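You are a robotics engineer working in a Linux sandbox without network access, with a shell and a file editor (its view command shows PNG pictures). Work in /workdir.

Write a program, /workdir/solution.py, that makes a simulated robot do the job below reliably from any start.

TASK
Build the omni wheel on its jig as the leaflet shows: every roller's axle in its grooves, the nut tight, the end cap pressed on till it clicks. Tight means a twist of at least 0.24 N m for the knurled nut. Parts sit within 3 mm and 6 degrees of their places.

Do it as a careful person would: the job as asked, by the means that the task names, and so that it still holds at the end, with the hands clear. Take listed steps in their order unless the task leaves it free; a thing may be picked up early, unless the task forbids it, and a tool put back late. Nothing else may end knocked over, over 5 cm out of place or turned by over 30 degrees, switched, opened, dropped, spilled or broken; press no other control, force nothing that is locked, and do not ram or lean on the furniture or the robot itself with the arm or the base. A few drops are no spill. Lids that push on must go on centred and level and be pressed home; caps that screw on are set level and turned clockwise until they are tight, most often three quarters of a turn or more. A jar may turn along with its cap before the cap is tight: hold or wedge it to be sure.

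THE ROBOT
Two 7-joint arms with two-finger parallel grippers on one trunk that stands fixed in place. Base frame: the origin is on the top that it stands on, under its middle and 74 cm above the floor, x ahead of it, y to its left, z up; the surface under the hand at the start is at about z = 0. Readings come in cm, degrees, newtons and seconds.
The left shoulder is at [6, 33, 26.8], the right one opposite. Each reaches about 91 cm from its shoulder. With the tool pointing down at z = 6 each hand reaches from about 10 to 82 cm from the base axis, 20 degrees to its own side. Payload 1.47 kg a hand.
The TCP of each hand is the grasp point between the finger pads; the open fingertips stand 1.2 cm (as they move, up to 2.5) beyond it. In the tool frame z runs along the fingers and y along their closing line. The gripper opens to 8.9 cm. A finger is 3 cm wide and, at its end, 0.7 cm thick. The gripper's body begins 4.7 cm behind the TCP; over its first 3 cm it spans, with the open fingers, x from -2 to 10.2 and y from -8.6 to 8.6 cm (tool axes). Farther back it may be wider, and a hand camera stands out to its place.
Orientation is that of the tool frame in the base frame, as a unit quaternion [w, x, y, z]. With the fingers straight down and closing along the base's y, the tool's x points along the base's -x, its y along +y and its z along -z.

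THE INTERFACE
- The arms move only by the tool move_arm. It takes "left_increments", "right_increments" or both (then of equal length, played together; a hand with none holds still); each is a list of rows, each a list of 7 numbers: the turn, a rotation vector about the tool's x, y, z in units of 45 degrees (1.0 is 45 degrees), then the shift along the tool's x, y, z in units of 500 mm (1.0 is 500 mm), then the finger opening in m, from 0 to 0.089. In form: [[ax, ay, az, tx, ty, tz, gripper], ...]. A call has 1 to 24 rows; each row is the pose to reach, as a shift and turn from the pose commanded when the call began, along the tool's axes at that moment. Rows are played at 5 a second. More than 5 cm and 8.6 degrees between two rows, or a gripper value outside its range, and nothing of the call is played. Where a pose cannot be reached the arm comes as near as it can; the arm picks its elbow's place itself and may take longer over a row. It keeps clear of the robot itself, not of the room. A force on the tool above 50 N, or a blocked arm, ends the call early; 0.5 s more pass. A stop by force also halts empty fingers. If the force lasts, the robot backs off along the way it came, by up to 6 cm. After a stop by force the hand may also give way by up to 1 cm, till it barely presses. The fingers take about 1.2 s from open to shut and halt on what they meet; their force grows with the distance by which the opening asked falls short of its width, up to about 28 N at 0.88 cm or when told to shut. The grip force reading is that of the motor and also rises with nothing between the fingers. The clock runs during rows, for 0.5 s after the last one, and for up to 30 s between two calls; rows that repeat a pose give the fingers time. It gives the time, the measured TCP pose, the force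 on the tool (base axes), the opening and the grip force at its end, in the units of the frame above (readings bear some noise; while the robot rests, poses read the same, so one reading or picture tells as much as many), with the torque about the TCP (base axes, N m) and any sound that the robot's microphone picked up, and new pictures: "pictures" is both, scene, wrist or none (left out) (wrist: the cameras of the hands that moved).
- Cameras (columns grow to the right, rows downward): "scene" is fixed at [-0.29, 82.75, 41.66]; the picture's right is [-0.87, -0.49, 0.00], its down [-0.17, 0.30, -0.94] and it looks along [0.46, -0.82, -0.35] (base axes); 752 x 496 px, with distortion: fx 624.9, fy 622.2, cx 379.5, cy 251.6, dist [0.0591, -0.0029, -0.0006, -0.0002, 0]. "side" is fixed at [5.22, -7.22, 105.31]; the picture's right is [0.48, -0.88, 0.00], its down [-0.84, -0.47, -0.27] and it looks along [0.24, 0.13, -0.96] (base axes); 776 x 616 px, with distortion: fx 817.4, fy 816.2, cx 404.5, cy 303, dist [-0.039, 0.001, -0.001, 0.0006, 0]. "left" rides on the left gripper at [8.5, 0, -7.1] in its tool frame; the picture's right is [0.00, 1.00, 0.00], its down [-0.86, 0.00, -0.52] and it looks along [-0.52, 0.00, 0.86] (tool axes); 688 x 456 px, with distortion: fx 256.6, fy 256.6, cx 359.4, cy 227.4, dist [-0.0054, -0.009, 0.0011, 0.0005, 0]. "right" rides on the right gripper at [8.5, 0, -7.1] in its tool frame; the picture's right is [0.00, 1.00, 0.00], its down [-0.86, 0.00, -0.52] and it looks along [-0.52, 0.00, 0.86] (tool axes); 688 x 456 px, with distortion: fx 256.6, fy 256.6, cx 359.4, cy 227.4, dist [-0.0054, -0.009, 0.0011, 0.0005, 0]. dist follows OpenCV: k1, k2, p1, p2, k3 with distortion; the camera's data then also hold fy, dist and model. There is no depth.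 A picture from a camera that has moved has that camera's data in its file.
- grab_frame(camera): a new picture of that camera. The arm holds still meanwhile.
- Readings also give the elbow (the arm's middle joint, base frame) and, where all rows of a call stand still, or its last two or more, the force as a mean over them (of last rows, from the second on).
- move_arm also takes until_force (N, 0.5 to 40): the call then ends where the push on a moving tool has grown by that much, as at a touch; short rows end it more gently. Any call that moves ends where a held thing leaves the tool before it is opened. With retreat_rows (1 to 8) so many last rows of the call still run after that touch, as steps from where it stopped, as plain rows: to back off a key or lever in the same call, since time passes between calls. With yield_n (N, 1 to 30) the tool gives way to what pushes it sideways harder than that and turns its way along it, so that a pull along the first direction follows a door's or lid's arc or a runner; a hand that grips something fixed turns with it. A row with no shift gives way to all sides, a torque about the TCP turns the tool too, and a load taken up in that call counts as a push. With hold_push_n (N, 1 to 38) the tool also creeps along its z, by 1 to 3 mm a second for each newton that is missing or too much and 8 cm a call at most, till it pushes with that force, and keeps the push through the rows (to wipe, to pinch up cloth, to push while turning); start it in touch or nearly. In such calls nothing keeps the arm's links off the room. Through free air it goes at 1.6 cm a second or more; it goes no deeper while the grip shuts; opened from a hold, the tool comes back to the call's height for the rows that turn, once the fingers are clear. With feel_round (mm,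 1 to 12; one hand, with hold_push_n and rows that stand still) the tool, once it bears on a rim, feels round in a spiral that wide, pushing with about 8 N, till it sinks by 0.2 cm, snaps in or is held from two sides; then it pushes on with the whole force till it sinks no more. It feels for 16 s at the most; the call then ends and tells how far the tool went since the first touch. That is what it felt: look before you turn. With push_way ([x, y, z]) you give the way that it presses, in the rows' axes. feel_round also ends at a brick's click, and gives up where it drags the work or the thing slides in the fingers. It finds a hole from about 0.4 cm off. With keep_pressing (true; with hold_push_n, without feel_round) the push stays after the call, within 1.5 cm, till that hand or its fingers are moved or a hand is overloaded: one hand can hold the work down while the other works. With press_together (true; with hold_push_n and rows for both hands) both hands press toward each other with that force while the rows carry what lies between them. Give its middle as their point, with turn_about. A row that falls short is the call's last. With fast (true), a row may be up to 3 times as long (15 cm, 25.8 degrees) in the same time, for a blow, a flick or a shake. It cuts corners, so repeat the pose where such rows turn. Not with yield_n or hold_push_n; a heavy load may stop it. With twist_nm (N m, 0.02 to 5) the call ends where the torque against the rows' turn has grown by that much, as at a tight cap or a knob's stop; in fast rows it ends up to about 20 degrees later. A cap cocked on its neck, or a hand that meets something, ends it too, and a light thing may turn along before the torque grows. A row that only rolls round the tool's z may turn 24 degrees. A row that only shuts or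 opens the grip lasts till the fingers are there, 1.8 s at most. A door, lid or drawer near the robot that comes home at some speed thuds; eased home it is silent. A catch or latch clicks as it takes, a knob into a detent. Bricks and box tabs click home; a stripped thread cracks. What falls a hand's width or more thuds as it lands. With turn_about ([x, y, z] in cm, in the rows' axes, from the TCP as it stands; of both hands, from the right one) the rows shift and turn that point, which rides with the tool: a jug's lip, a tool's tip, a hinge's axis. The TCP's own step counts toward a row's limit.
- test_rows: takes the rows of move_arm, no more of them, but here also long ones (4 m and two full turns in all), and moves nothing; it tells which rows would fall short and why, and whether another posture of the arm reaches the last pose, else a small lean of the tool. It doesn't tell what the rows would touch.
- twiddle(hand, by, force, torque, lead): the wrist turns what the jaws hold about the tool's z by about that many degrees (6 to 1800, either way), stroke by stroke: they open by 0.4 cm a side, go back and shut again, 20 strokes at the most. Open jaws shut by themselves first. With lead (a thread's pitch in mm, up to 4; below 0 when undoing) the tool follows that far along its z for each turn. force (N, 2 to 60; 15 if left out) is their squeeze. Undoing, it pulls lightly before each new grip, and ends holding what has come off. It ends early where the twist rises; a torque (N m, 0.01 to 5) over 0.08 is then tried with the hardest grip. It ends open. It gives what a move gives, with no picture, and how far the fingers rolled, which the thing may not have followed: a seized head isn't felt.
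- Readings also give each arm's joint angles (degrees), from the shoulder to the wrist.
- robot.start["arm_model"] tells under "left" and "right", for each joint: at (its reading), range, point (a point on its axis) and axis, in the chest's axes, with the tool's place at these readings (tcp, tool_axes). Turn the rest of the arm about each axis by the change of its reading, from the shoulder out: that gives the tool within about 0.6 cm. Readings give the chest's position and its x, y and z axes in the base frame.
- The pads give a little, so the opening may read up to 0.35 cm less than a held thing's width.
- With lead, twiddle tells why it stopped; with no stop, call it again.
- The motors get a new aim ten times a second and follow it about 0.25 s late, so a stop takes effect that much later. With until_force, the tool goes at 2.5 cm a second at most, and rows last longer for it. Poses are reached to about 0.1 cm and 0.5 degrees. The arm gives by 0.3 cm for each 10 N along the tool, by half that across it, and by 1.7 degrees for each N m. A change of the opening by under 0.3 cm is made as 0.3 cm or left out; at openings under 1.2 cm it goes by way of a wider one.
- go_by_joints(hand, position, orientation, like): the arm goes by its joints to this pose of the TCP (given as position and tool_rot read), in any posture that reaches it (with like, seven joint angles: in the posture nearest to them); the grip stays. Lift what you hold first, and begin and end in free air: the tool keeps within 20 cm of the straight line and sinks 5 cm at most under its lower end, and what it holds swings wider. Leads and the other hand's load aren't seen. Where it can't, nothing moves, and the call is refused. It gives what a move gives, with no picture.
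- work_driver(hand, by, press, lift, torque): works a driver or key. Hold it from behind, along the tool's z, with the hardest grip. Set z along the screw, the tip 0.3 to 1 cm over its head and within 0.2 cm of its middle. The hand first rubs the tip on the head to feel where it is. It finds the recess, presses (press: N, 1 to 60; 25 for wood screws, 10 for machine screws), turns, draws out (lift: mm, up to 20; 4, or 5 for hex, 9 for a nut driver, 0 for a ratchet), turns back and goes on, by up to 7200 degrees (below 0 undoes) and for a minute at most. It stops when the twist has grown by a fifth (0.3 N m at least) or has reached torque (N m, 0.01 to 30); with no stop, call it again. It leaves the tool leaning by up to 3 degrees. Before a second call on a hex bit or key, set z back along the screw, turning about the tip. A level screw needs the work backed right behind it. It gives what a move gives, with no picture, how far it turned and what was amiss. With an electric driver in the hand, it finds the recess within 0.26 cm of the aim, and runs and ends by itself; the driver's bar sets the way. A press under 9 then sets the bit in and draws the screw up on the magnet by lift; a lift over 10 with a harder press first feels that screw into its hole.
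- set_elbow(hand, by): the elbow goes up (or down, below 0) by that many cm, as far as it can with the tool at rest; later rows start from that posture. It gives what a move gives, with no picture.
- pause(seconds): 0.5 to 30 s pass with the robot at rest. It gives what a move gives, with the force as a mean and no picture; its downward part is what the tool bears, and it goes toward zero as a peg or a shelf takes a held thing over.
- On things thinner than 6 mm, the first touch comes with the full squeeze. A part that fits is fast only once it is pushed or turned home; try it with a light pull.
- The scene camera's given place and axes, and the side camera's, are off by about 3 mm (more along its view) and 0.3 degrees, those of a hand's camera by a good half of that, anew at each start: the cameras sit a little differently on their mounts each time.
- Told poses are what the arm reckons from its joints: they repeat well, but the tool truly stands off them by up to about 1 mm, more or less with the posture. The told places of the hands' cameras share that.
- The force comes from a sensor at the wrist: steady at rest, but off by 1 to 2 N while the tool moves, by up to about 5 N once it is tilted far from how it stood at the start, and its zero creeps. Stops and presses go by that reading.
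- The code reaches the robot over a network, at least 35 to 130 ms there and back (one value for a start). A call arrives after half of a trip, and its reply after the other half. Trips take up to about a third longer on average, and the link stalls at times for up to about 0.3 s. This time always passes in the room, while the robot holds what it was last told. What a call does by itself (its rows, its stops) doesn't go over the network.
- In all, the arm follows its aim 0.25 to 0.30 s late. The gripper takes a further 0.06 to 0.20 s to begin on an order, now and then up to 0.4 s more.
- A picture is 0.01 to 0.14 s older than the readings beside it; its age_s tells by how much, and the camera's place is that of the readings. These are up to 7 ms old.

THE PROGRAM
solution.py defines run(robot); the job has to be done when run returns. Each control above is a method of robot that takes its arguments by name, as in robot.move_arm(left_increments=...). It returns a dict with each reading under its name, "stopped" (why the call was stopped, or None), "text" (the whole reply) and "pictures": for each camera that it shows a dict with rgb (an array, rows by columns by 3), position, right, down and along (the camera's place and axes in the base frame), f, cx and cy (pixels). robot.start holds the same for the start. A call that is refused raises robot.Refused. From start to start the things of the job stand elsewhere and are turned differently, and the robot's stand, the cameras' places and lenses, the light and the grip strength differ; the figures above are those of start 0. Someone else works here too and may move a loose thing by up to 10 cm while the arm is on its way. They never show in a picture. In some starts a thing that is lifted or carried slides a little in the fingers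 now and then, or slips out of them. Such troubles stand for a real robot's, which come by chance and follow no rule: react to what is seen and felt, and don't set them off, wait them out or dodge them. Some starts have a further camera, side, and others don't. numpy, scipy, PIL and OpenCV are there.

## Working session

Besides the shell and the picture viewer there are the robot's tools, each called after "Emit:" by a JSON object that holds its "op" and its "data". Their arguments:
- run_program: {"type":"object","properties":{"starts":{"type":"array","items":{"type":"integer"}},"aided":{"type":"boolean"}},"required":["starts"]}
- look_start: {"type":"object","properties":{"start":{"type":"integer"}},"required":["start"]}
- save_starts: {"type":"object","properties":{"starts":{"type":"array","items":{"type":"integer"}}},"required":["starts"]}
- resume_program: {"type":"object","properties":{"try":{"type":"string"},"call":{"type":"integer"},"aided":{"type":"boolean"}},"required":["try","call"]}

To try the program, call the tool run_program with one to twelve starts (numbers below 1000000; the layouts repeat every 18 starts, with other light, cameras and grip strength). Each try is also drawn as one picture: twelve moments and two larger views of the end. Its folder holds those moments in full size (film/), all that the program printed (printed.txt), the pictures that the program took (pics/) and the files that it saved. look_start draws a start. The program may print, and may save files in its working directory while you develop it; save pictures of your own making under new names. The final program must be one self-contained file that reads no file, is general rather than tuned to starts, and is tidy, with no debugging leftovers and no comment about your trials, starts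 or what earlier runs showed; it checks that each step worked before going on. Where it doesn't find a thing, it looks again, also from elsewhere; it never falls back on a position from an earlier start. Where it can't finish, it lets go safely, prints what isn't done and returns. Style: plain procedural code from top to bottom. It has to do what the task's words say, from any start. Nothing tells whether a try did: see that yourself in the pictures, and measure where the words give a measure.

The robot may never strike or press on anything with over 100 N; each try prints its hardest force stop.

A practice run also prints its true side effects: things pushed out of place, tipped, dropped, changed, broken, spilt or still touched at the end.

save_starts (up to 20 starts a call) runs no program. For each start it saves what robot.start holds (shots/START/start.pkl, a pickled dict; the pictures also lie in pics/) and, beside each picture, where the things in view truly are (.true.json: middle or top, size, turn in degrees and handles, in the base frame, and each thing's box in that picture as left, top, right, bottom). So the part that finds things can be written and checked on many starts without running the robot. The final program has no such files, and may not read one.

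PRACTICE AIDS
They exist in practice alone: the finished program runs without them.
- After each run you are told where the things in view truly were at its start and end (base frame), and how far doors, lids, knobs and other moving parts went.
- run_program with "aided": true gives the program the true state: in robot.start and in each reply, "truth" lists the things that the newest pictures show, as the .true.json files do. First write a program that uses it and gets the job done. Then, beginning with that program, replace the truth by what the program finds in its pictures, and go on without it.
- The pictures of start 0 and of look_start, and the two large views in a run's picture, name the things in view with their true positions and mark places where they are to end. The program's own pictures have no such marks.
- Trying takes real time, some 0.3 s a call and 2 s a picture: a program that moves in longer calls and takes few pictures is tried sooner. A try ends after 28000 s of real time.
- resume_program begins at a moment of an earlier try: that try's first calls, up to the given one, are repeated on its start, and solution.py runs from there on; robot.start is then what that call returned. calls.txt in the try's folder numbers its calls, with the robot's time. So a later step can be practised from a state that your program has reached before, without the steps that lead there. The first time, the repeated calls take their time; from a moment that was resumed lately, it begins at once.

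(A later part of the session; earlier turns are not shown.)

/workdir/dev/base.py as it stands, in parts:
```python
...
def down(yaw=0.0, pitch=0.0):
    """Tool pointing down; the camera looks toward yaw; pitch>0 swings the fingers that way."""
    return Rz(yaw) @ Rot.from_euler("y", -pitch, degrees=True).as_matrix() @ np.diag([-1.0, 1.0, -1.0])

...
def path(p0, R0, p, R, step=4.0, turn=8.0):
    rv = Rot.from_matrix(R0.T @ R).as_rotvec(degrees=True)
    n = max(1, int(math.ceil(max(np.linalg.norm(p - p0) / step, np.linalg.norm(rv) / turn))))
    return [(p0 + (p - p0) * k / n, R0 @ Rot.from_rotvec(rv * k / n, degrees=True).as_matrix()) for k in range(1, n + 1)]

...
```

```bash
cd /workdir; cut -c1-330 runs/003_start2/printed.txt | head -80
```

```text
outer 0 [ 33.24 -33.12   7.42] [25.8, -24.7, -30.7, 166.9, -20.9, 36.5, -165.5]
outer 1 [ 28.24 -33.09   6.41] [19.5, -36.2, -28.3, 176.5, -26.2, 39.3, -163.1]
   TEXT: the right forearm leant on something, up to 58 N | hardest press of base, trunk or arm so far: 57 N | stops so far: 1 | stopped in row 4 (right hand): the arm was blocked (forearm on something outside); the commanded pose is now the measured one
stopped: stopped in row 4 (right hand): the arm was blocked (forearm on something outside); the commanded pose is now the measured one
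outer 2 [ 27.64 -32.45   6.22] [23.5, -38.2, -32.0, 177.2, -30.4, 40.8, -172.9]
   TEXT: the right forearm leant on something, up to 90 N | hardest press of base, trunk or arm so far: 67 N | stops so far: 2 | stopped in row 3 (right hand): the arm was blocked (forearm on something outside); the commanded pose is now the measured one
stopped: stopped in row 3 (right hand): the arm was blocked (forearm on something outside); the commanded pose is now the measured one
outer 3 [ 27.01 -32.35   5.87] [26.3, -39.7, -35.8, 177.8, -34.8, 42.4, -175.4]
   TEXT: right hand out of reach, approached as far as the arm can: row 2 (row 2: joint 4 at its end (1 is at the shoulder); short by 0.3 cm and 2.0 degrees) | the right forearm leant on something, up to 43 N | hardest press of base, trunk or arm so far: 67 N | stops so far: 3 | stopped in row 2 (right hand): the arm was blocked
stopped: stopped in row 2 (right hand): the arm was blocked (forearm on something outside); the commanded pose is now the measured one
outer 4 [ 26.78 -32.41   5.78] [26.0, -40.1, -35.8, 178.2, -35.4, 42.6, -175.1]
   TEXT: the right forearm leant on something, up to 41 N | hardest press of base, trunk or arm so far: 67 N | stops so far: 4 | stopped in row 2 (right hand): the arm was blocked (forearm on something outside); the commanded pose is now the measured one
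stopped: stopped in row 2 (right hand): the arm was blocked (forearm on something outside); the commanded pose is now the measured one
outer 5 [ 26.64 -32.56   5.7 ] [26.0, -40.1, -35.8, 178.3, -36.1, 42.8, -175.1]
   TEXT: the right forearm leant on something, up to 52 N | hardest press of base, trunk or arm so far: 67 N | stops so far: 5 | stopped in row 2 (right hand): the arm was blocked (forearm on something outside); the commanded pose is now the measured one
stopped: stopped in row 2 (right hand): the arm was blocked (forearm on something outside); the commanded pose is now the measured one
inner 0 [ 26.56 -32.58   5.69] [26.1, -40.2, -35.7, 178.4, -36.3, 43.1, -174.1]
   TEXT: the right forearm leant on something, up to 42 N | hardest press of base, trunk or arm so far: 67 N | stops so far: 6 | stopped in row 2 (right hand): the arm was blocked (forearm on something outside); the commanded pose is now the measured one
stopped: stopped in row 2 (right hand): the arm was blocked (forearm on something outside); the commanded pose is now the measured one
inner 1 [ 26.39 -32.67   5.64] [26.1, -40.3, -35.6, 178.4, -36.6, 43.5, -173.5]
   TEXT: the right forearm leant on something, up to 53 N | hardest press of base, trunk or arm so far: 67 N | stops so far: 7 | stopped in row 2 (right hand): the arm was blocked (forearm on something outside); the commanded pose is now the measured one
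stopped: stopped in row 2 (right hand): the arm was blocked (forearm on something outside); the commanded pose is now the measured one
inner 2 [ 26.25 -32.6    5.66] [23.4, -39.7, -31.0, 178.9, -33.0, 42.8, -175.1]
   TEXT: the right forearm leant on something, up to 115 N | hardest press of base, trunk or arm so far: 109 N | stops so far: 8 | stopped in row 3 (right hand): the arm was blocked (forearm on something outside); the commanded pose is now the measured one
stopped: stopped in row 3 (right hand): the arm was blocked (forearm on something outside); the commanded pose is now the measured one
inner 3 [ 25.31 -31.05   5.66] [26.8, -42.2, -29.8, 180.2, -32.7, 44.7, -175.3]
   TEXT: the right forearm leant on something, up to 52 N | hardest press of base, trunk or arm so far: 109 N | stops so far: 9 | stopped in row 1 (right hand): the arm was blocked (forearm on something outside); the commanded pose is now the measured one
stopped: stopped in row 1 (right hand): the arm was blocked (forearm on something outside); the commanded pose is now the measured one
inner 4 [ 25.24 -31.22   5.63] [26.8, -42.2, -30.0, 180.1, -33.1, 45.0, -175.0]
   TEXT: the right forearm leant on something, up to 59 N | hardest press of base, trunk or arm so far: 109 N | stops so far: 10 | stopped in row 1 (right hand): the arm was blocked (forearm on something outside); the commanded pose is now the measured one
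stopped: stopped in row 1 (right hand): the arm was blocked (forearm on something outside); the commanded pose is now the measured one
inner 5 [ 24.91 -31.33   5.49] [26.8, -42.3, -29.7, 180.3, -33.1, 45.7, -175.0]
   TEXT: the right forearm leant on something, up to 46 N | hardest press of base, trunk or arm so far: 109 N | stops so far: 11 | stopped in row 2 (right hand): the arm was blocked; the commanded pose is now the measured one
stopped: stopped in row 2 (right hand): the arm was blocked; the commanded pose is now the measured one
middle 0 [ 25.26 -31.14   5.53] [27.6, -41.1, -30.0, 179.6, -32.8, 44.9, -174.1]
   TEXT: the right forearm leant on something, up to 24 N | hardest press of base, trunk or arm so far: 109 N | stops so far: 12 | stopped in row 2 (right hand): the arm was blocked (forearm on something outside); the commanded pose is now the measured one
stopped: stopped in row 2 (right hand): the arm was blocked (forearm on something outside); the commanded pose is now the measured one
middle 1 [ 25.55 -30.92   5.63] [28.0, -40.6, -29.9, 179.3, -32.4, 44.3, -173.4]
   TEXT: the right forearm leant on something, up to 42 N | hardest press of base, trunk or arm so far: 109 N | stops so far: 13 | stopped in row 2 (right hand): the arm was blocked; the commanded pose is now the measured one
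stopped: stopped in row 2 (right hand): the arm was blocked; the commanded pose is now the measured one
middle 2 [ 25.85 -30.58   5.62] [29.3, -39.2, -29.9, 178.6, -32.1, 43.6, -172.4]
   TEXT: the right forearm leant on something, up to 42 N | hardest press of base, trunk or arm so far: 109 N | stops so far: 14 | stopped in row 2 (right hand): the arm was blocked (forearm on something outside); the commanded pose is now the measured one
stopped: stopped in row 2 (right hand): the arm was blocked (forearm on something outside); the commanded pose is now the measured one
middle 3 [ 25.88 -30.6    5.58] [26.3, -38.3, -26.1, 179.0, -28.7, 42.3, -174.6]
   TEXT: the right forearm leant on something, up to 122 N | hardest press of base, trunk or arm so far: 109 N | stops so far: 15 | stopped in row 3 (right hand): the arm was blocked (forearm on something outside); the commanded pose is now the measured one
stopped: stopped in row 3 (right hand): the arm was blocked (forearm on something outside); the commanded pose is now the measured one
middle 4 [ 27.   -29.44   6.03] [31.6, -37.2, -29.7, 177.2, -30.5, 41.3, -175.1]
   TEXT: the right forearm leant on something, up to 43 N | hardest press of base, trunk or arm so far: 109 N | stops so far: 16 | stopped in row 2 (right hand): the arm was blocked (forearm on something outside); the commanded pose is now the measured one
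stopped: stopped in row 2 (right hand): the arm was blocked (forearm on something outside); the commanded pose is now the measured one
middle 5 [ 26.93 -29.54   5.93] [31.6, -37.2, -29.8, 177.3, -30.8, 41.5, -175.1]
   TEXT: the right forearm leant on something, up to 44 N | hardest press of base, trunk or arm so far: 109 N | stops so far: 17 | stopped in row 2 (right hand): the arm was blocked (forearm on something outside); the commanded pose is now the measured one
stopped: stopped in row 2 (right hand): the arm was blocked (forearm on something outside); the commanded pose is now the measured one
jig 0 [ 26.96 -29.42   5.92] [31.8, -36.9, -29.6, 177.2, -30.8, 41.1, -174.4]
   TEXT: the right forearm leant on something, up to 44 N | hardest press of base, trunk or arm so far: 109 N | stops so far: 18 | stopped in row 2 (right hand): the arm was blocked (forearm on something outside); the commanded pose is now the measured one
stopped: stopped in row 2 (right hand): the arm was blocked (forearm on something outside); the commanded pose is now the measured one
jig 1 [ 27.01 -29.42   5.9 ] [31.9, -36.8, -29.9, 177.2, -31.0, 40.9, -173.6]
   TEXT: the right forearm leant on something, up to 60 N | hardest press of base, trunk or arm so far: 109 N | stops so far: 19 | stopped in row 2 (right hand): the arm was blocked; the commanded pose is now the measured one
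stopped: stopped in row 2 (right hand): the arm was blocked; the commanded pose is now the measured one
jig 2 [ 27.27 -28.89   6.08] [33.1, -36.1, -29.4, 176.6, -29.9, 40.7, -172.3]
   TEXT: the right forearm leant on something, up to 44 N | hardest press of base, trunk or arm so far: 109 N | stops so far: 20 | stopped in row 2 (right hand): the arm was blocked (forearm on something outside); the commanded pose is now the measured one
stopped: stopped in row 2 (right hand): the arm was blocked (forearm on something outside); the commanded pose is now the measured one
jig 3 [ 27.43 -28.86   6.1 ] [29.5, -34.9, -24.4, 176.7, -25.5, 39.4, -175.4]
   TEXT: the right forearm leant on something, up to 50 N | hardest press of base, trunk or arm so far: 109 N | stops so far: 21 | stopped in row 3 (right hand): the arm was blocked; the commanded pose is now the measured one
stopped: stopped in row 3 (right hand): the arm was blocked; the commanded pose is now the measured one
jig 4 [ 27.66 -25.35   6.76] [37.9, -34.8, -25.0, 175.7, -24.4, 38.4, -174.7]
   TEXT: the right forearm leant on something, up to 56 N | hardest press of base, trunk or arm so far: 109 N | stops so far: 22 | stopped in row 2 (right hand): the arm was blocked (forearm on something outside); the commanded pose is now the measured one
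stopped: stopped in row 2 (right hand): the arm was blocked (forearm on something outside); the commanded pose is now the measured one
jig 5 [ 27.84 -25.15   6.85] [38.3, -34.7, -25.0, 175.4, -24.4, 38.1, -173.8]
   TEXT: the right forearm leant on something, up to 39 N | hardest press of base, trunk or arm so far: 109 N | stops so far: 23 | stopped in row 2 (right hand): the arm was blocked (forearm on something outside); the commanded pose is now the measured one
stopped: stopped in row 2 (right hand): the arm was blocked (forearm on something outside); the commanded pose is now the measured one
   TEXT: the right forearm leant on something, up to 62 N | hardest press of base, trunk or arm so far: 109 N | stops so far: 24 | stopped in row 2 (right hand): the arm was blocked (forearm on something outside); the commanded pose is now the measured one
stopped: stopped in row 2 (right hand): the arm was blocked (forearm on something outside); the commanded pose is now the measured one
   TEXT: the right forearm leant on something, up to 47 N | hardest press of base, trunk or arm so far: 109 N | stops so far: 24
nut 0 [51.4  35.2   4.68] [102.1, -71.4, -94.0, 125.3, -76.8, 76.3, -134.7]
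   TEXT: the right forearm leant on something, up to 32 N | hardest press of base, trunk or arm so far: 109 N | stops so far: 24
nut 1 [47.78 35.23  6.1 ] [95.2, -71.1, -89.7, 132.8, -75.8, 77.4, -133.4]
   TEXT: left hand out of reach, approached as far as the arm can: row 7 (row 7: joint 7 at its end (1 is at the shoulder); short by 0.4 cm and 4.0 degrees) | the right forearm leant on something, up to 24 N | hardest press of base, trunk or arm so far: 109 N | stops so far: 24
nut 2 [45.73 32.91  7.95] [79.2, -89.7, -86.1, 146.8, -87.6, 73.3, -175.3]
   TEXT: left hand out of reach, approached as far as the arm can: row 1 (row 1: joint 7 at its end (1 is at the shoulder); short by 1.8 cm and 7.0 degrees) | the right forearm leant on something, up to 18 N | hardest press of base, trunk or arm so far: 109 N | stops so far: 24
   short: left [45.69 33.    8.09] [44.54 33.66 11.86]
```

```bash
cd /workdir; python3 -c "
import cv2,numpy as np,os
ims=[]
for i in range(18):
    p=f'shots/{i}/pics/000_scene.png'
    im=cv2.imread(p)
    im=cv2.resize(im,(500,330)); cv2.putText(im,str(i),(10,30),0,1,(0,0,255),2)
    ims.append(im)
ims+= [ims[0]*0]*2
cv2.imwrite(f'pics/a.png',np.vstack([np.hstack(ims[k:k+4]) for k in range(0,20,4)]))
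import pickle
for i in range(18):
    s=pickle.load(open(f'shots/{i}/start.pkl','rb'))
    print(i,s['left_position'],s['right_position'],s['left_joint angles'],s['right_joint angles'],s['chest position'],s['pictures']['scene']['position'],s['pictures']['left']['f'],s['pictures']['left']['rgb'].shape,s['arm_model']['left']['point'][0])
"
```

```text
0 [40.81, 21.93, 28.82] [38.11, -9.06, 29.45] [76.6, -35.1, -46.3, 127.5, -25.0, 79.3, -139.0] [46.3, -15.3, -8.5, 121.6, -2.3, 73.5, -141.2] [0.02, 0.0, 26.81] [-0.29 82.75 41.66] 256.6 (456, 688, 3) [6.0, 33.0, 0.0]
1 [36.68, 28.22, 34.78] [38.94, -4.05, 30.43] [37.4, -35.2, -19.9, 126.5, -11.3, 87.2, -158.6] [37.2, -7.9, 3.9, 113.0, 0.6, 75.0, -139.1] [0.0, -0.0, 26.81] [ 7.18 76.96 54.1 ] 256.6 (456, 688, 3) [6.0, 33.0, 0.0]
2 [38.57, 25.56, 35.75] [38.25, -8.41, 31.41] [83.1, -46.9, -43.6, 119.6, -30.5, 97.0, -134.1] [45.2, -14.4, -6.9, 117.7, -1.8, 76.6, -141.1] [-0.01, 0.02, 26.82] [ 4.29 84.61 51.81] 256.6 (456, 688, 3) [6.0, 33.0, 0.0]
3 [33.87, 19.69, 34.0] [38.59, -6.45, 31.29] [62.7, -38.0, -25.7, 127.9, -15.5, 87.3, -137.3] [37.5, -11.4, 1.6, 115.0, 0.1, 76.5, -141.2] [-0.02, 0.01, 26.79] [26.43 85.08 51.28] 256.6 (456, 688, 3) [6.0, 33.0, 0.0]
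4 [36.23, 28.78, 34.85] [46.25, -2.3, 31.18] [47.5, -39.1, -26.7, 126.7, -16.4, 89.4, -153.6] [28.4, 5.3, 9.5, 96.9, -0.9, 77.8, -141.9] [0.01, 0.01, 26.81] [51.26 81.88 49.82] 256.6 (456, 688, 3) [6.0, 33.0, 0.0]
5 [49.94, 39.37, 30.42] [38.82, -5.31, 30.61] [-88.5, -24.0, 67.9, 111.0, 22.5, 79.4, 153.1] [36.0, -9.8, 3.8, 114.6, 0.6, 75.1, -140.4] [0.01, -0.01, 26.8] [ 44.36 125.41  43.71] 256.6 (456, 688, 3) [6.0, 33.0, 0.0]
6 [37.19, 12.12, 30.16] [40.18, -22.96, 30.98] [60.3, -21.9, -22.3, 124.7, -8.4, 76.0, -138.4] [76.8, -37.9, -44.9, 125.4, -25.8, 84.1, -138.5] [-0.0, 0.02, 26.79] [37.93 70.56 49.12] 256.6 (456, 688, 3) [6.0, 33.0, 0.0]
7 [40.71, 22.13, 27.42] [44.79, -11.54, 28.44] [81.7, -39.0, -50.2, 129.4, -29.5, 79.5, -135.3] [35.7, -6.7, -6.4, 114.9, -0.8, 71.8, -150.4] [-0.01, -0.01, 26.8] [54.82 86.34 46.58] 256.6 (456, 688, 3) [6.0, 33.0, 0.0]
8 [49.02, 7.17, 27.72] [40.47, -22.5, 32.1] [12.3, 4.9, 19.5, 103.3, -1.8, 72.1, -147.8] [77.4, -36.5, -44.6, 122.9, -24.8, 85.3, -138.8] [-0.01, -0.01, 26.8] [25.13 68.04 39.41] 256.6 (456, 688, 3) [6.0, 33.0, 0.0]
9 [38.34, 38.55, 32.12] [46.22, -2.33, 31.69] [-41.8, -33.0, 24.0, 128.7, 12.9, 82.2, 156.9] [28.1, 5.2, 9.7, 96.1, -0.9, 78.7, -142.0] [-0.0, -0.01, 26.79] [57.98 79.9  47.28] 256.6 (456, 688, 3) [6.0, 33.0, 0.0]
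10 [34.61, 18.23, 33.98] [37.77, -10.29, 31.84] [52.6, -32.5, -18.5, 126.4, -9.8, 84.8, -142.2] [49.4, -17.6, -11.8, 119.6, -3.6, 77.7, -141.1] [-0.01, 0.01, 26.78] [41.31 80.36 41.06] 256.6 (456, 688, 3) [6.0, 33.0, 0.0]
11 [43.54, 45.62, 35.08] [46.26, -0.65, 29.49] [-64.6, -21.0, 37.4, 112.8, 12.6, 84.2, 149.7] [25.9, 7.6, 13.9, 97.0, -1.8, 75.7, -139.9] [-0.0, 0.02, 26.8] [54.33 86.01 53.07] 256.6 (456, 688, 3) [6.0, 33.0, 0.0]
12 [36.89, 27.98, 31.55] [45.44, -8.64, 26.02] [78.6, -54.1, -43.5, 129.5, -34.1, 94.7, -133.6] [26.0, -2.2, 5.6, 114.1, 0.2, 68.2, -148.4] [-0.01, -0.0, 26.79] [57.07 83.05 42.87] 256.6 (456, 688, 3) [6.0, 33.0, 0.0]
13 [35.75, 15.95, 32.45] [35.94, -15.71, 34.18] [61.7, -29.7, -24.4, 126.0, -12.0, 81.7, -138.1] [58.8, -28.3, -21.8, 122.7, -10.3, 83.8, -139.4] [0.02, 0.01, 26.8] [36.11 87.85 35.16] 256.6 (456, 688, 3) [6.0, 33.0, 0.0]
14 [39.15, 24.66, 31.24] [37.64, -10.86, 31.21] [35.4, -28.2, -16.8, 128.4, -8.0, 79.0, -157.9] [50.0, -18.6, -12.7, 121.4, -4.2, 76.8, -141.2] [0.01, 0.01, 26.8] [ 8.38 84.91 49.39] 256.6 (456, 688, 3) [6.0, 33.0, 0.0]
15 [38.25, 26.02, 35.55] [39.06, -3.7, 32.32] [39.6, -30.8, -19.9, 122.5, -10.0, 86.9, -157.1] [37.7, -7.4, 3.6, 109.4, 0.4, 78.0, -138.7] [0.01, -0.01, 26.8] [50.51 72.51 54.44] 256.6 (456, 688, 3) [6.0, 33.0, 0.0]
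16 [34.8, 17.95, 33.96] [37.41, -11.59, 31.03] [61.7, -33.7, -24.7, 125.9, -13.4, 85.4, -138.1] [50.8, -19.9, -13.9, 122.7, -4.8, 76.7, -141.3] [-0.01, 0.01, 26.8] [23.35 82.75 41.17] 256.6 (456, 688, 3) [6.0, 33.0, 0.0]
17 [44.28, 46.28, 25.9] [46.27, 0.81, 29.76] [-25.5, -13.4, 5.8, 125.8, 1.5, 67.6, 159.6] [30.3, 9.4, 10.7, 94.2, -1.7, 76.7, -138.7] [-0.01, 0.01, 26.81] [35.83 96.54 48.43] 256.6 (456, 688, 3) [6.0, 33.0, 0.0]
```

View /workdir/pics/a.png

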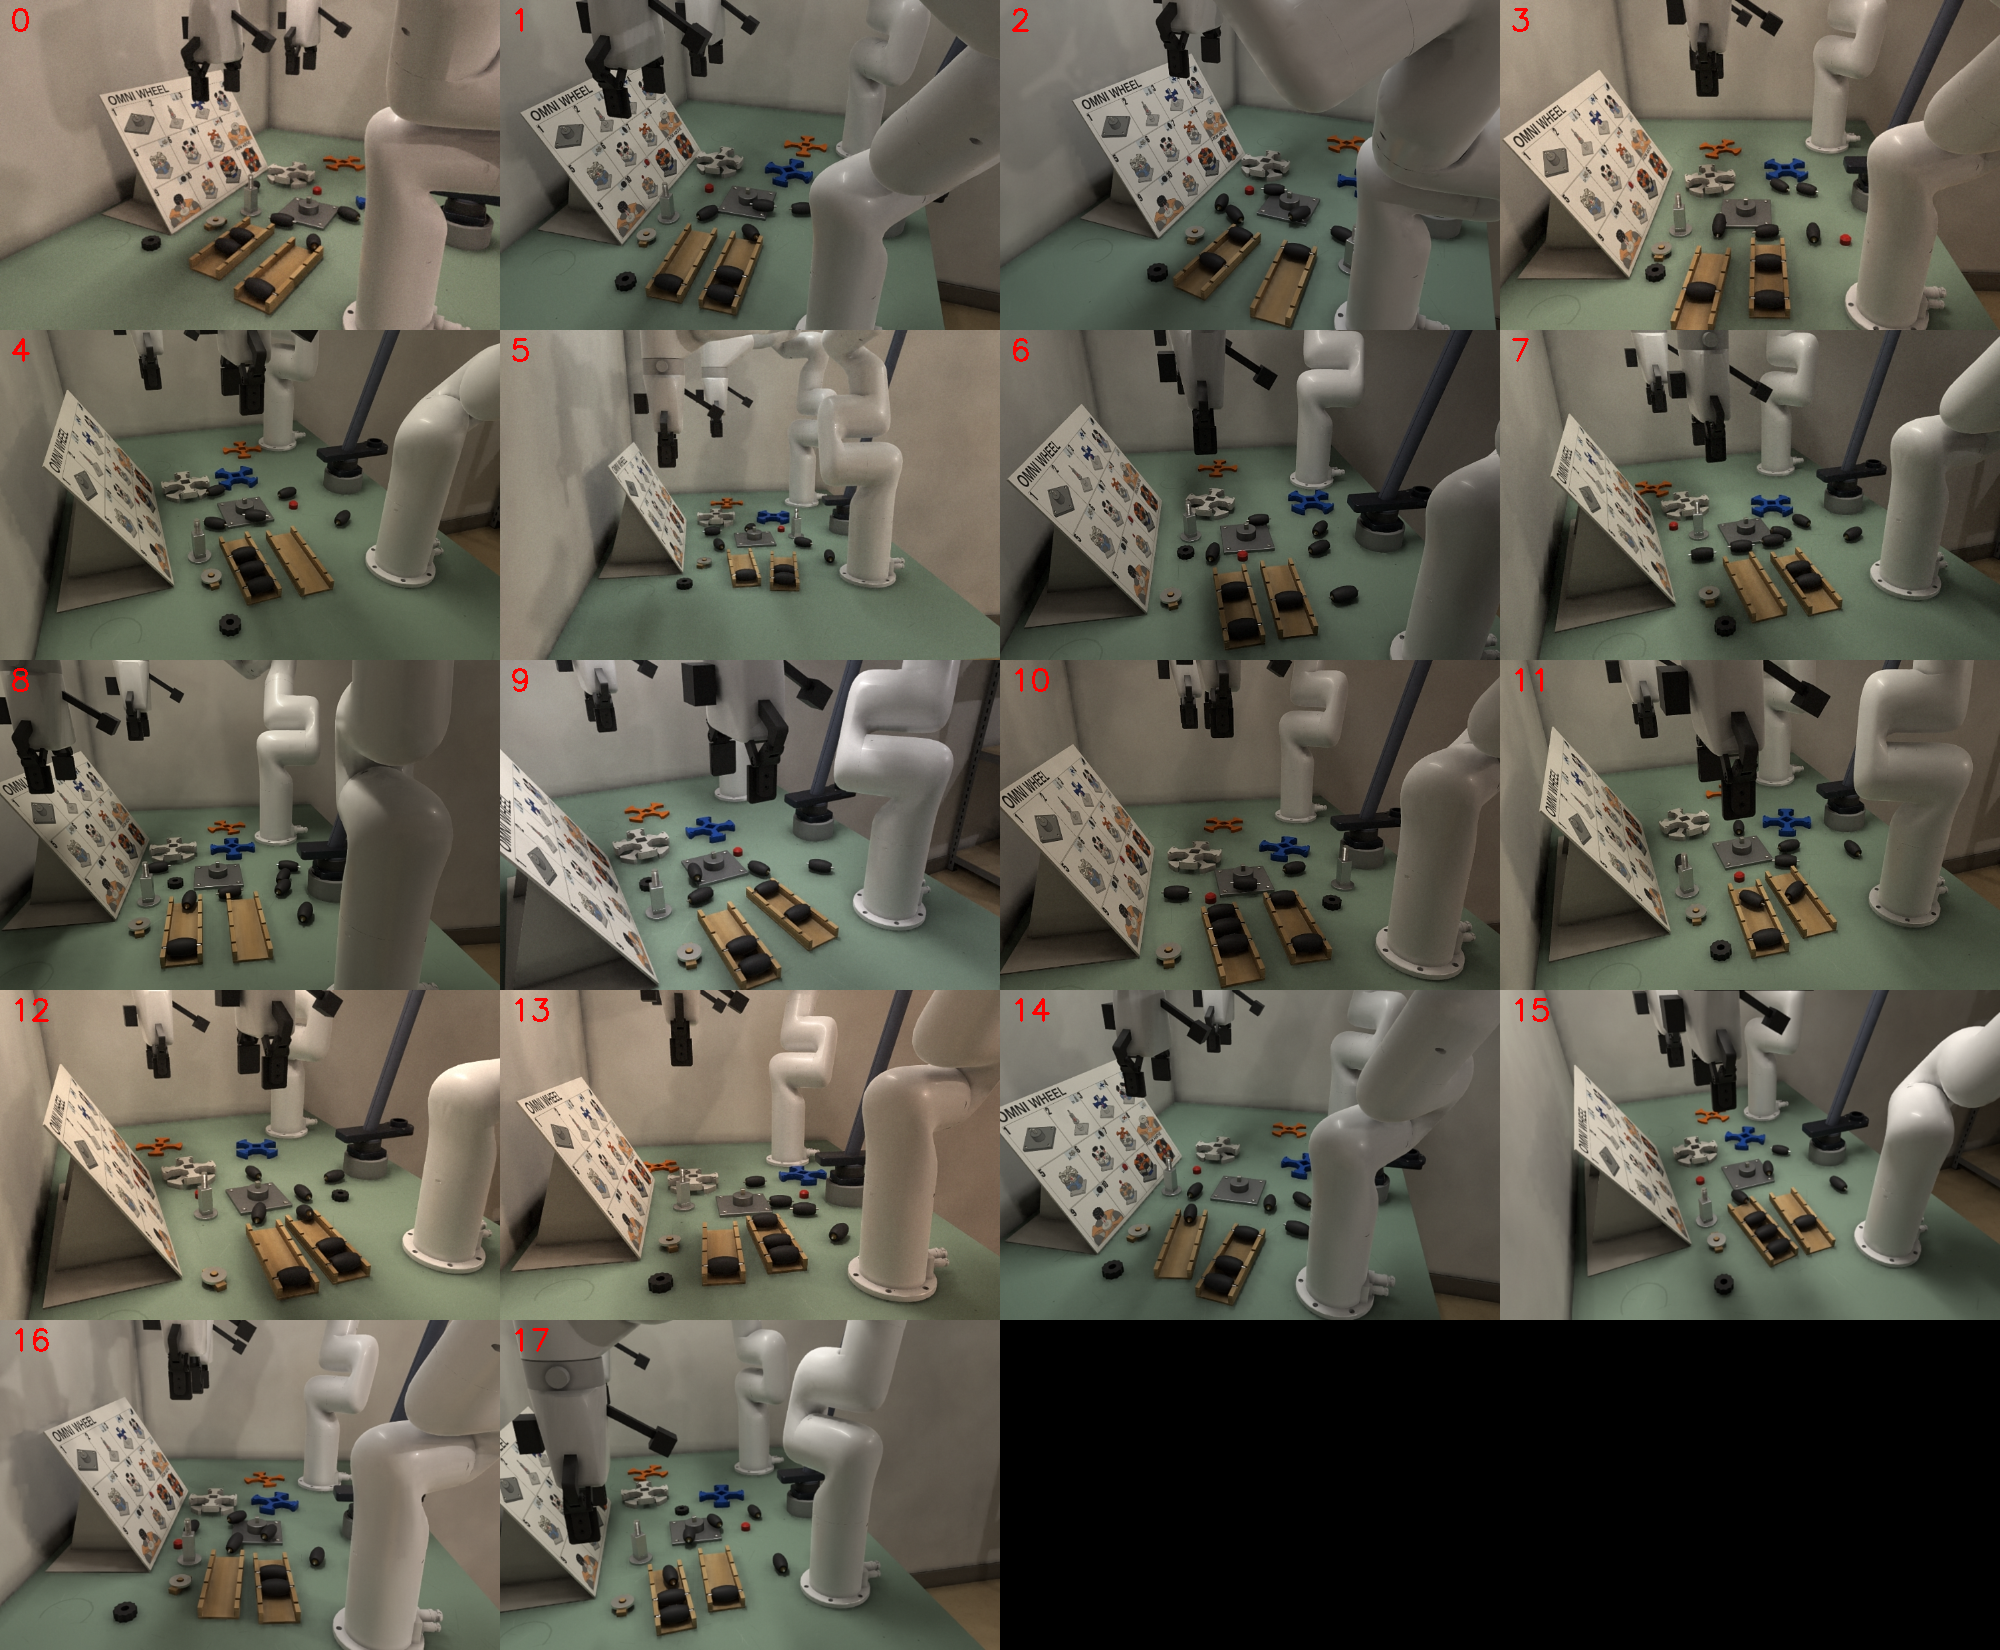

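```bash
cd /workdir; cat > dev/k1.py <<'EOF'
import pickle,numpy as np,cv2
from scipy.spatial.transform import Rotation as Rot
np.set_printoptions(precision=2,suppress=True,linewidth=150)
s=pickle.load(open('shots/2/start.pkl','rb'))
def fk(m,q):
    T=np.eye(4); pts=[];ax=[]
    for i in range(7):
        a=np.array(m['axis'][i]);a/=np.linalg.norm(a);p=np.array(m['point'][i])
        pts.append(T[:3,:3]@p+T[:3,3]+[0,0,26.8]);ax.append(T[:3,:3]@a)
        R=Rot.from_rotvec(a*np.radians(q[i]-m['at'][i])).as_matrix()
        M=np.eye(4);M[:3,:3]=R;M[:3,3]=p-R@p
        T=T@M
    return np.array(pts),np.array(ax),T[:3,:3]@m['tcp']+T[:3,3]+[0,0,26.8],T[:3,:3]@np.array(m['tool_axes']).T
for h in ('left','right'):
    print(h);[print(x) for x in fk(s['arm_model'][h],[0]*7)]
m=s['arm_model']['right']
for q in ([25.8, -24.7, -30.7, 166.9, -20.9, 36.5, -165.5],[19.5, -36.2, -28.3, 176.5, -26.2, 39.3, -163.1],[23.5, -38.2, -32.0, 177.2, -30.4, 40.8, -172.9],[38.3, -34.7, -25.0, 175.4, -24.4, 38.1, -173.8]):
    p,a,t,R=fk(m,q);print(p[2:6].ravel(),t,a[3])
# top-down rectification of side pictures
def proj(c,P):
    R=np.array([c['right'],c['down'],c['along']]);X=(P-c['position'])@R.T
    x=X[...,0]/X[...,2];y=X[...,1]/X[...,2];k1,k2,p1,p2,k3=c['dist'];r2=x*x+y*y;d=1+k1*r2+k2*r2*r2
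    return np.stack([c['f']*(x*d+2*p1*x*y+p2*(r2+2*x*x))+c['cx'],c['fy']*(y*d+p1*(r2+2*y*y)+2*p2*x*y)+c['cy']],-1)
ims=[]
for i in (2,4,8,1,6,12):
    c=pickle.load(open(f'shots/{i}/start.pkl','rb'))['pictures']['side']
    X,Y=np.meshgrid(np.arange(80,-25,-.25),np.arange(70,-90,-.25),indexing='ij')
    uv=proj(c,np.stack([X,Y,0*X],-1)).astype(np.float32)
    im=cv2.remap(c['rgb'][...,::-1],uv[...,0],uv[...,1],1)
    for x in range(-20,80,10): cv2.line(im,(0,(80-x)*4),(20,(80-x)*4),(0,0,255));cv2.putText(im,str(x),(22,(80-x)*4+4),0,.4,(0,0,255))
    for y in range(-80,70,10): cv2.line(im,((70-y)*4,0),((70-y)*4,420),(0,0,255)) if y<=-50 else 0;cv2.putText(im,str(y),((70-y)*4-8,415),0,.4,(0,0,255))
    ims.append(im)
cv2.imwrite('pics/a.png',np.vstack([np.hstack(ims[:3]),np.hstack(ims[3:])]))
EOF
python3 dev/k1.py
```

```text
left
[[  6.    33.    26.8 ]
 [  6.    33.    26.8 ]
 [  6.    33.    56.1 ]
 [ 11.25  32.99  56.11]
 [  3.5   33.    90.36]
 [  3.5   33.    90.36]
 [ -4.1   33.   100.07]]
[[ 0.  0. -1.]
 [-0.  1.  0.]
 [ 0. -0. -1.]
 [ 0.  1.  0.]
 [ 0. -0. -1.]
 [-0.  1.  0.]
 [ 0.  0. -1.]]
[ -4.1   33.   115.05]
[[-1. -0. -0.]
 [ 0. -1. -0.]
 [-0. -0.  1.]]
right
[[  6.   -33.    26.8 ]
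 [  6.   -33.    26.8 ]
 [  6.   -33.    56.1 ]
 [ 11.25 -33.    56.11]
 [  3.49 -33.01  90.36]
 [  3.49 -33.01  90.36]
 [ -4.1  -33.   100.07]]
[[ 0.  0.  1.]
 [ 0.  1.  0.]
 [-0. -0.  1.]
 [ 0.  1. -0.]
 [ 0.  0.  1.]
 [-0.  1. -0.]
 [-0.  0.  1.]]
[ -4.1  -33.   115.05]
[[-1.  0. -0.]
 [-0. -1.  0.]
 [-0.  0.  1.]]
[ -5.02 -38.33  53.43  -0.17 -38.96  55.31  25.89 -35.05  32.1   25.89 -35.05  32.1 ] [ 33.26 -33.11   7.42] [0.04 0.98 0.21]
[-10.31 -38.77  50.45  -5.97 -39.88  53.18  20.94 -35.3   31.08  20.94 -35.3   31.08] [ 28.21 -33.08   6.4 ] [0.07 0.96 0.28]
[-10.62 -40.22  49.83  -6.31 -41.38  52.58  20.63 -35.12  30.93  20.63 -35.12  30.93] [ 27.64 -32.42   6.22] [0.04 0.94 0.33]
[ -7.09 -43.34  50.89  -2.65 -42.66  53.6   21.19 -29.47  31.44  21.19 -29.47  31.44] [ 27.87 -25.13   6.87] [-0.29  0.93  0.24]
```

View /workdir/pics/a.png

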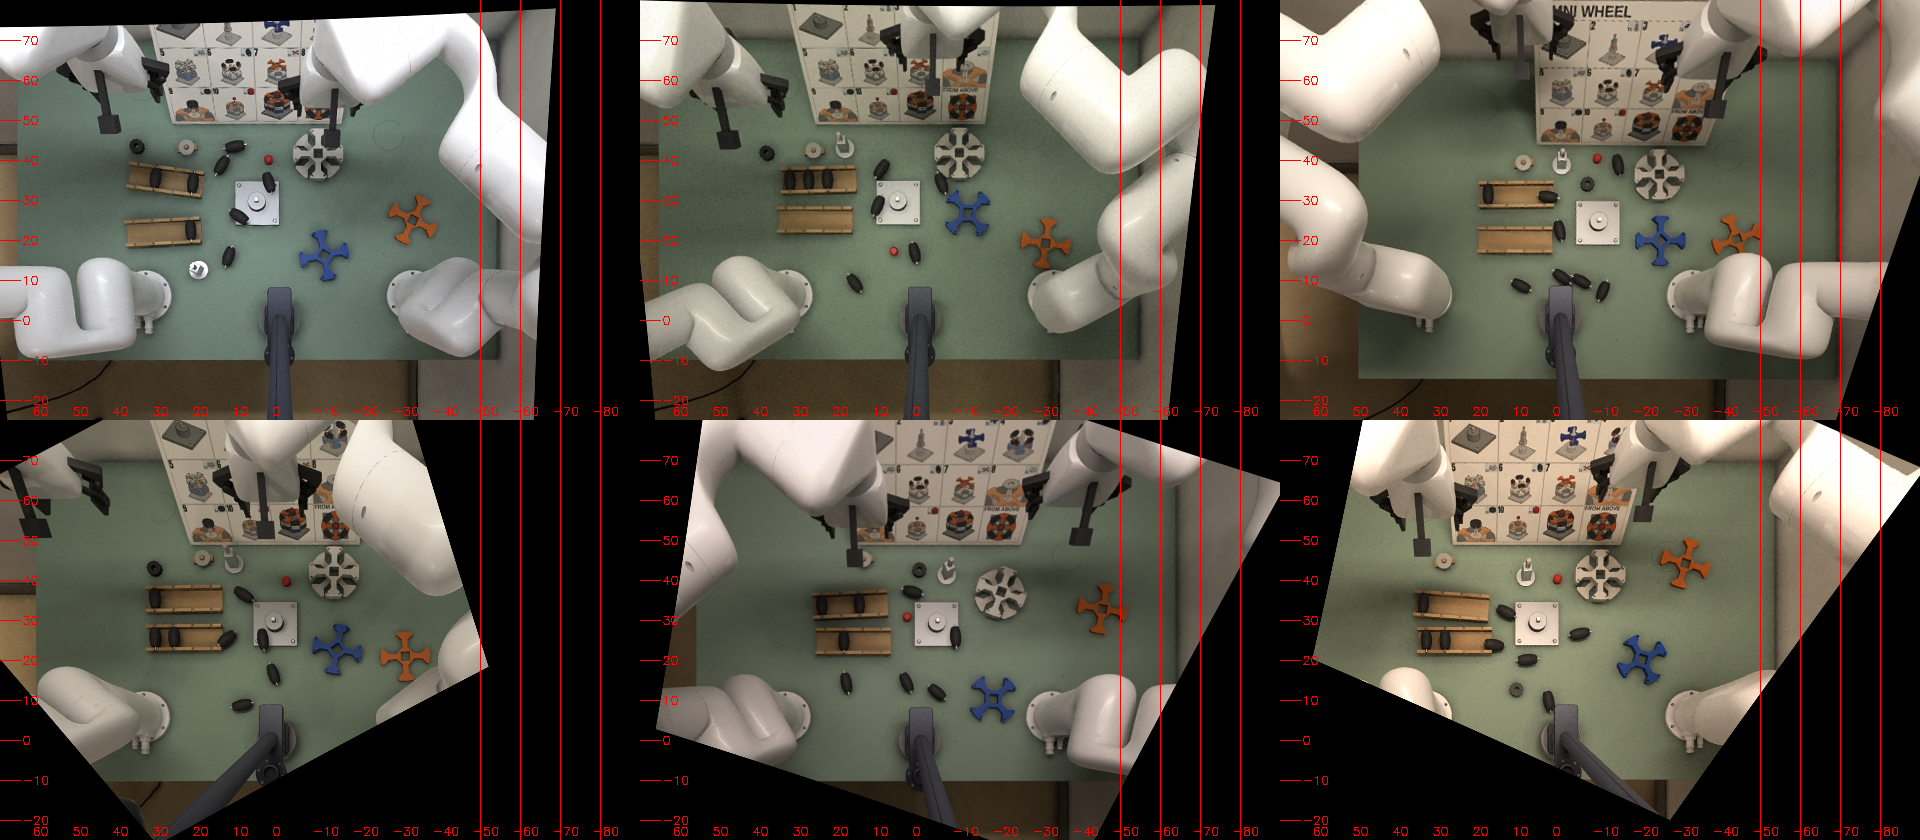

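```bash
cd /workdir; cat > dev/kin.py <<'EOF'
ARM = {}

def load_arms(start):
    chest = np.array(start["chest position"], float)
    axes = np.array(start["chest axes"], float).T
    for h, m in start["arm_model"].items():
        ax = np.array(m["axis"]) @ axes.T
        ARM[h] = {"at": np.array(m["at"]), "range": np.array(m["range"]),
                  "point": np.array(m["point"]) @ axes.T + chest, "axis": ax / np.linalg.norm(ax, axis=1)[:, None],
                  "tcp": axes @ m["tcp"] + chest, "tool": axes @ np.array(m["tool_axes"]).T}

def forward(h, q):
    """Joint points, joint axes, TCP and tool axes for postures q (n x 7)."""
    m = ARM[h]
    q = np.atleast_2d(q)
    n = len(q)
    R, t = np.tile(np.eye(3), (n, 1, 1)), np.zeros((n, 3))
    pts, axs = np.empty((n, 7, 3)), np.empty((n, 7, 3))
    for i in range(7):
        p, a = m["point"][i], m["axis"][i]
        pts[:, i], axs[:, i] = R @ p + t, R @ a
        K = np.array([[0, -a[2], a[1]], [a[2], 0, -a[0]], [-a[1], a[0], 0]])
        th = np.radians(q[:, i] - m["at"][i])[:, None, None]
        R = R @ (np.eye(3) + np.sin(th) * K + (1 - np.cos(th)) * (K @ K))
        t = pts[:, i] - R @ p
    return pts, axs, R @ m["tcp"] + t, R @ m["tool"]

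def solve(h, q, p, R, rounds=40, w=np.ones(7)):
    """Postures near q (n x 7) that reach the pose, and what each misses it by."""
    q = np.atleast_2d(q).astype(float)
    lo, hi = ARM[h]["range"].T
    for k in range(rounds + 1):
        pts, axs, tcp, Rt = forward(h, q)
        err = np.hstack([(p - tcp) / 30, Rot.from_matrix(R @ Rt.transpose(0, 2, 1)).as_rotvec()])
        miss = np.linalg.norm(err, axis=1)
        if k == rounds or miss.max() < 1e-4:
            return q, miss
        J = np.concatenate([np.cross(axs, tcp[:, None] - pts) / 30, axs], 2)
        Jw = J * w[None, :, None]
        dq = np.degrees(Jw @ np.linalg.solve(J.transpose(0, 2, 1) @ Jw + 1e-3 * np.eye(6), err[..., None]))[..., 0]
        q = np.clip(q + dq * np.minimum(1, 25 / (np.abs(dq).max(1, keepdims=True) + 1e-9)), lo, hi)
EOF
cat > dev/k2.py <<'EOF'
exec(open('dev/base.py').read());exec(open('dev/kin.py').read())
np.set_printoptions(precision=1,suppress=True,linewidth=150)
s=pickle.load(open('shots/2/start.pkl','rb'));load_arms(s)
def sim(h,q,p,R):
    _,_,p0,R0=forward(h,q)
    for a,b in path(p0[0],R0[0],np.array(p),R,1,2): q,_=solve(h,q,a,b)
    return q[0]
q=sim('left',s['left_joint angles'],[30,40,30],down(0));print(q,[62.0, -75.3, -38.6, 138.3, -39.4, 108.0, -143.9])
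q=sim('left',s['left_joint angles'],[30,45,30],down(0));q=sim('left',q,[51.4,35.2,4.68],down(0));print(q,[102.1, -71.4, -94.0, 125.3, -76.8, 76.3, -134.7])
q=sim('left',[102.1, -71.4, -94.0, 125.3, -76.8, 76.3, -134.7],[47.78,35.23,6.1],down(0));print(q,[95.2, -71.1, -89.7, 132.8, -75.8, 77.4, -133.4])
q=sim('right',s['right_joint angles'],[33.24,-33.12,7.42],down(0));print(q,[25.8, -24.7, -30.7, 166.9, -20.9, 36.5, -165.5])
q=sim('right',[25.8, -24.7, -30.7, 166.9, -20.9, 36.5, -165.5],[28.24,-33.09,6.41],down(0));print(q,[19.5, -36.2, -28.3, 176.5, -26.2, 39.3, -163.1])
q=sim('left',[163.2, -85.5, -86.2, 111.3, -84.4, 92.0, -175.5],[39.68,-2.02,7.12],down(-90));print(q,[156.8, -93.3, -80.9, 117.5, -88.7, 99.6, -175.5])
EOF
python3 dev/k2.py
```

```text
[  62.3  -75.1  -38.7  138.1  -39.5  108.2 -143.7] [62.0, -75.3, -38.6, 138.3, -39.4, 108.0, -143.9]
[ 102.1  -72.2  -93.7  125.3  -77.3   76.9 -134.6] [102.1, -71.4, -94.0, 125.3, -76.8, 76.3, -134.7]
[  95.3  -70.3  -90.   132.7  -75.3   76.8 -133.7] [95.2, -71.1, -89.7, 132.8, -75.8, 77.4, -133.4]
[  25.7  -24.7  -30.7  166.9  -21.    36.5 -165.5] [25.8, -24.7, -30.7, 166.9, -20.9, 36.5, -165.5]
[  19.4  -36.   -28.2  176.4  -26.1   39.2 -163.3] [19.5, -36.2, -28.3, 176.5, -26.2, 39.3, -163.1]
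[ 156.2  -88.8  -83.3  117.5  -85.8   95.4 -175. ] [156.8, -93.3, -80.9, 117.5, -88.7, 99.6, -175.5]
```

```bash
cd /workdir; cat > dev/k3.py <<'EOF'
exec(open('dev/base.py').read());exec(open('dev/kin.py').read())
np.set_printoptions(precision=1,suppress=True,linewidth=150)
def proj(c,P):
    R=np.array([c['right'],c['down'],c['along']]);X=(P-c['position'])@R.T
    x=X[...,0]/X[...,2];y=X[...,1]/X[...,2];k1,k2,p1,p2,k3=c['dist'];r2=x*x+y*y;d=1+k1*r2+k2*r2*r2
    return np.stack([c['f']*(x*d+2*p1*x*y+p2*(r2+2*x*x))+c['cx'],c['fy']*(y*d+p1*(r2+2*y*y)+2*p2*x*y)+c['cy']],-1),X[...,2]
def balls(h,q):
    pts,axs,tcp,R=forward(h,q);pts,axs,tcp,R=pts[0],axs[0],tcp[0],R[0]
    sg=1 if h=='right' else -1
    up=axs[2]*sg; fore=axs[4]*sg
    B=[]
    for z in (0,8,16,24): B.append((pts[0]-[0,0,z],5))
    B+=[(pts[1]+7*axs[1],5),(pts[1]+7*axs[1]+8*up,5),(pts[1]+3*axs[1]+14*up,5),(pts[1]+20*up,5),(pts[3],5),(pts[3]-7*axs[3],5)]
    f0=pts[4]-34.25*fore
    B+=[((pts[3]+f0)/2-7*axs[3]+6*fore,5),(f0-3*axs[3]+12*fore,5),(f0+18*fore,4.5),(f0+26*fore+3*axs[5],4.5),(pts[5],4.5),(pts[5]+5*axs[5],4.5)]
    B+=[(tcp-24.7*R[:,2],4.5),(tcp-16*R[:,2],4.2),(tcp-9*R[:,2],4.2),(tcp+R@[8.5,0,-7.1],2),(tcp+R@[0,6.6,-5],2),(tcp+R@[0,-6.6,-5],2)]
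    return B
ims=[]
for i,cn in ((8,'side'),(4,'side'),(5,'side'),(5,'scene'),(9,'scene'),(17,'scene')):
    s=pickle.load(open(f'shots/{i}/start.pkl','rb'));load_arms(s)
    c=s['pictures'][cn];im=c['rgb'][...,::-1].copy()
    for h in ('left','right'):
        for p,r in balls(h,s[h+'_joint angles']):
            uv,z=proj(c,p)
            if z>5: cv2.circle(im,tuple(uv.astype(int)),int(r*c['f']/z),(0,0,255) if h=='left' else (255,0,0),1)
    ims.append(cv2.resize(im,(660,int(660*im.shape[0]/im.shape[1]))))
cv2.imwrite('pics/a.png',np.vstack([np.hstack(ims[:3]),np.hstack(ims[3:])]))
EOF
python3 dev/k3.py
```

```text
(no output)
```

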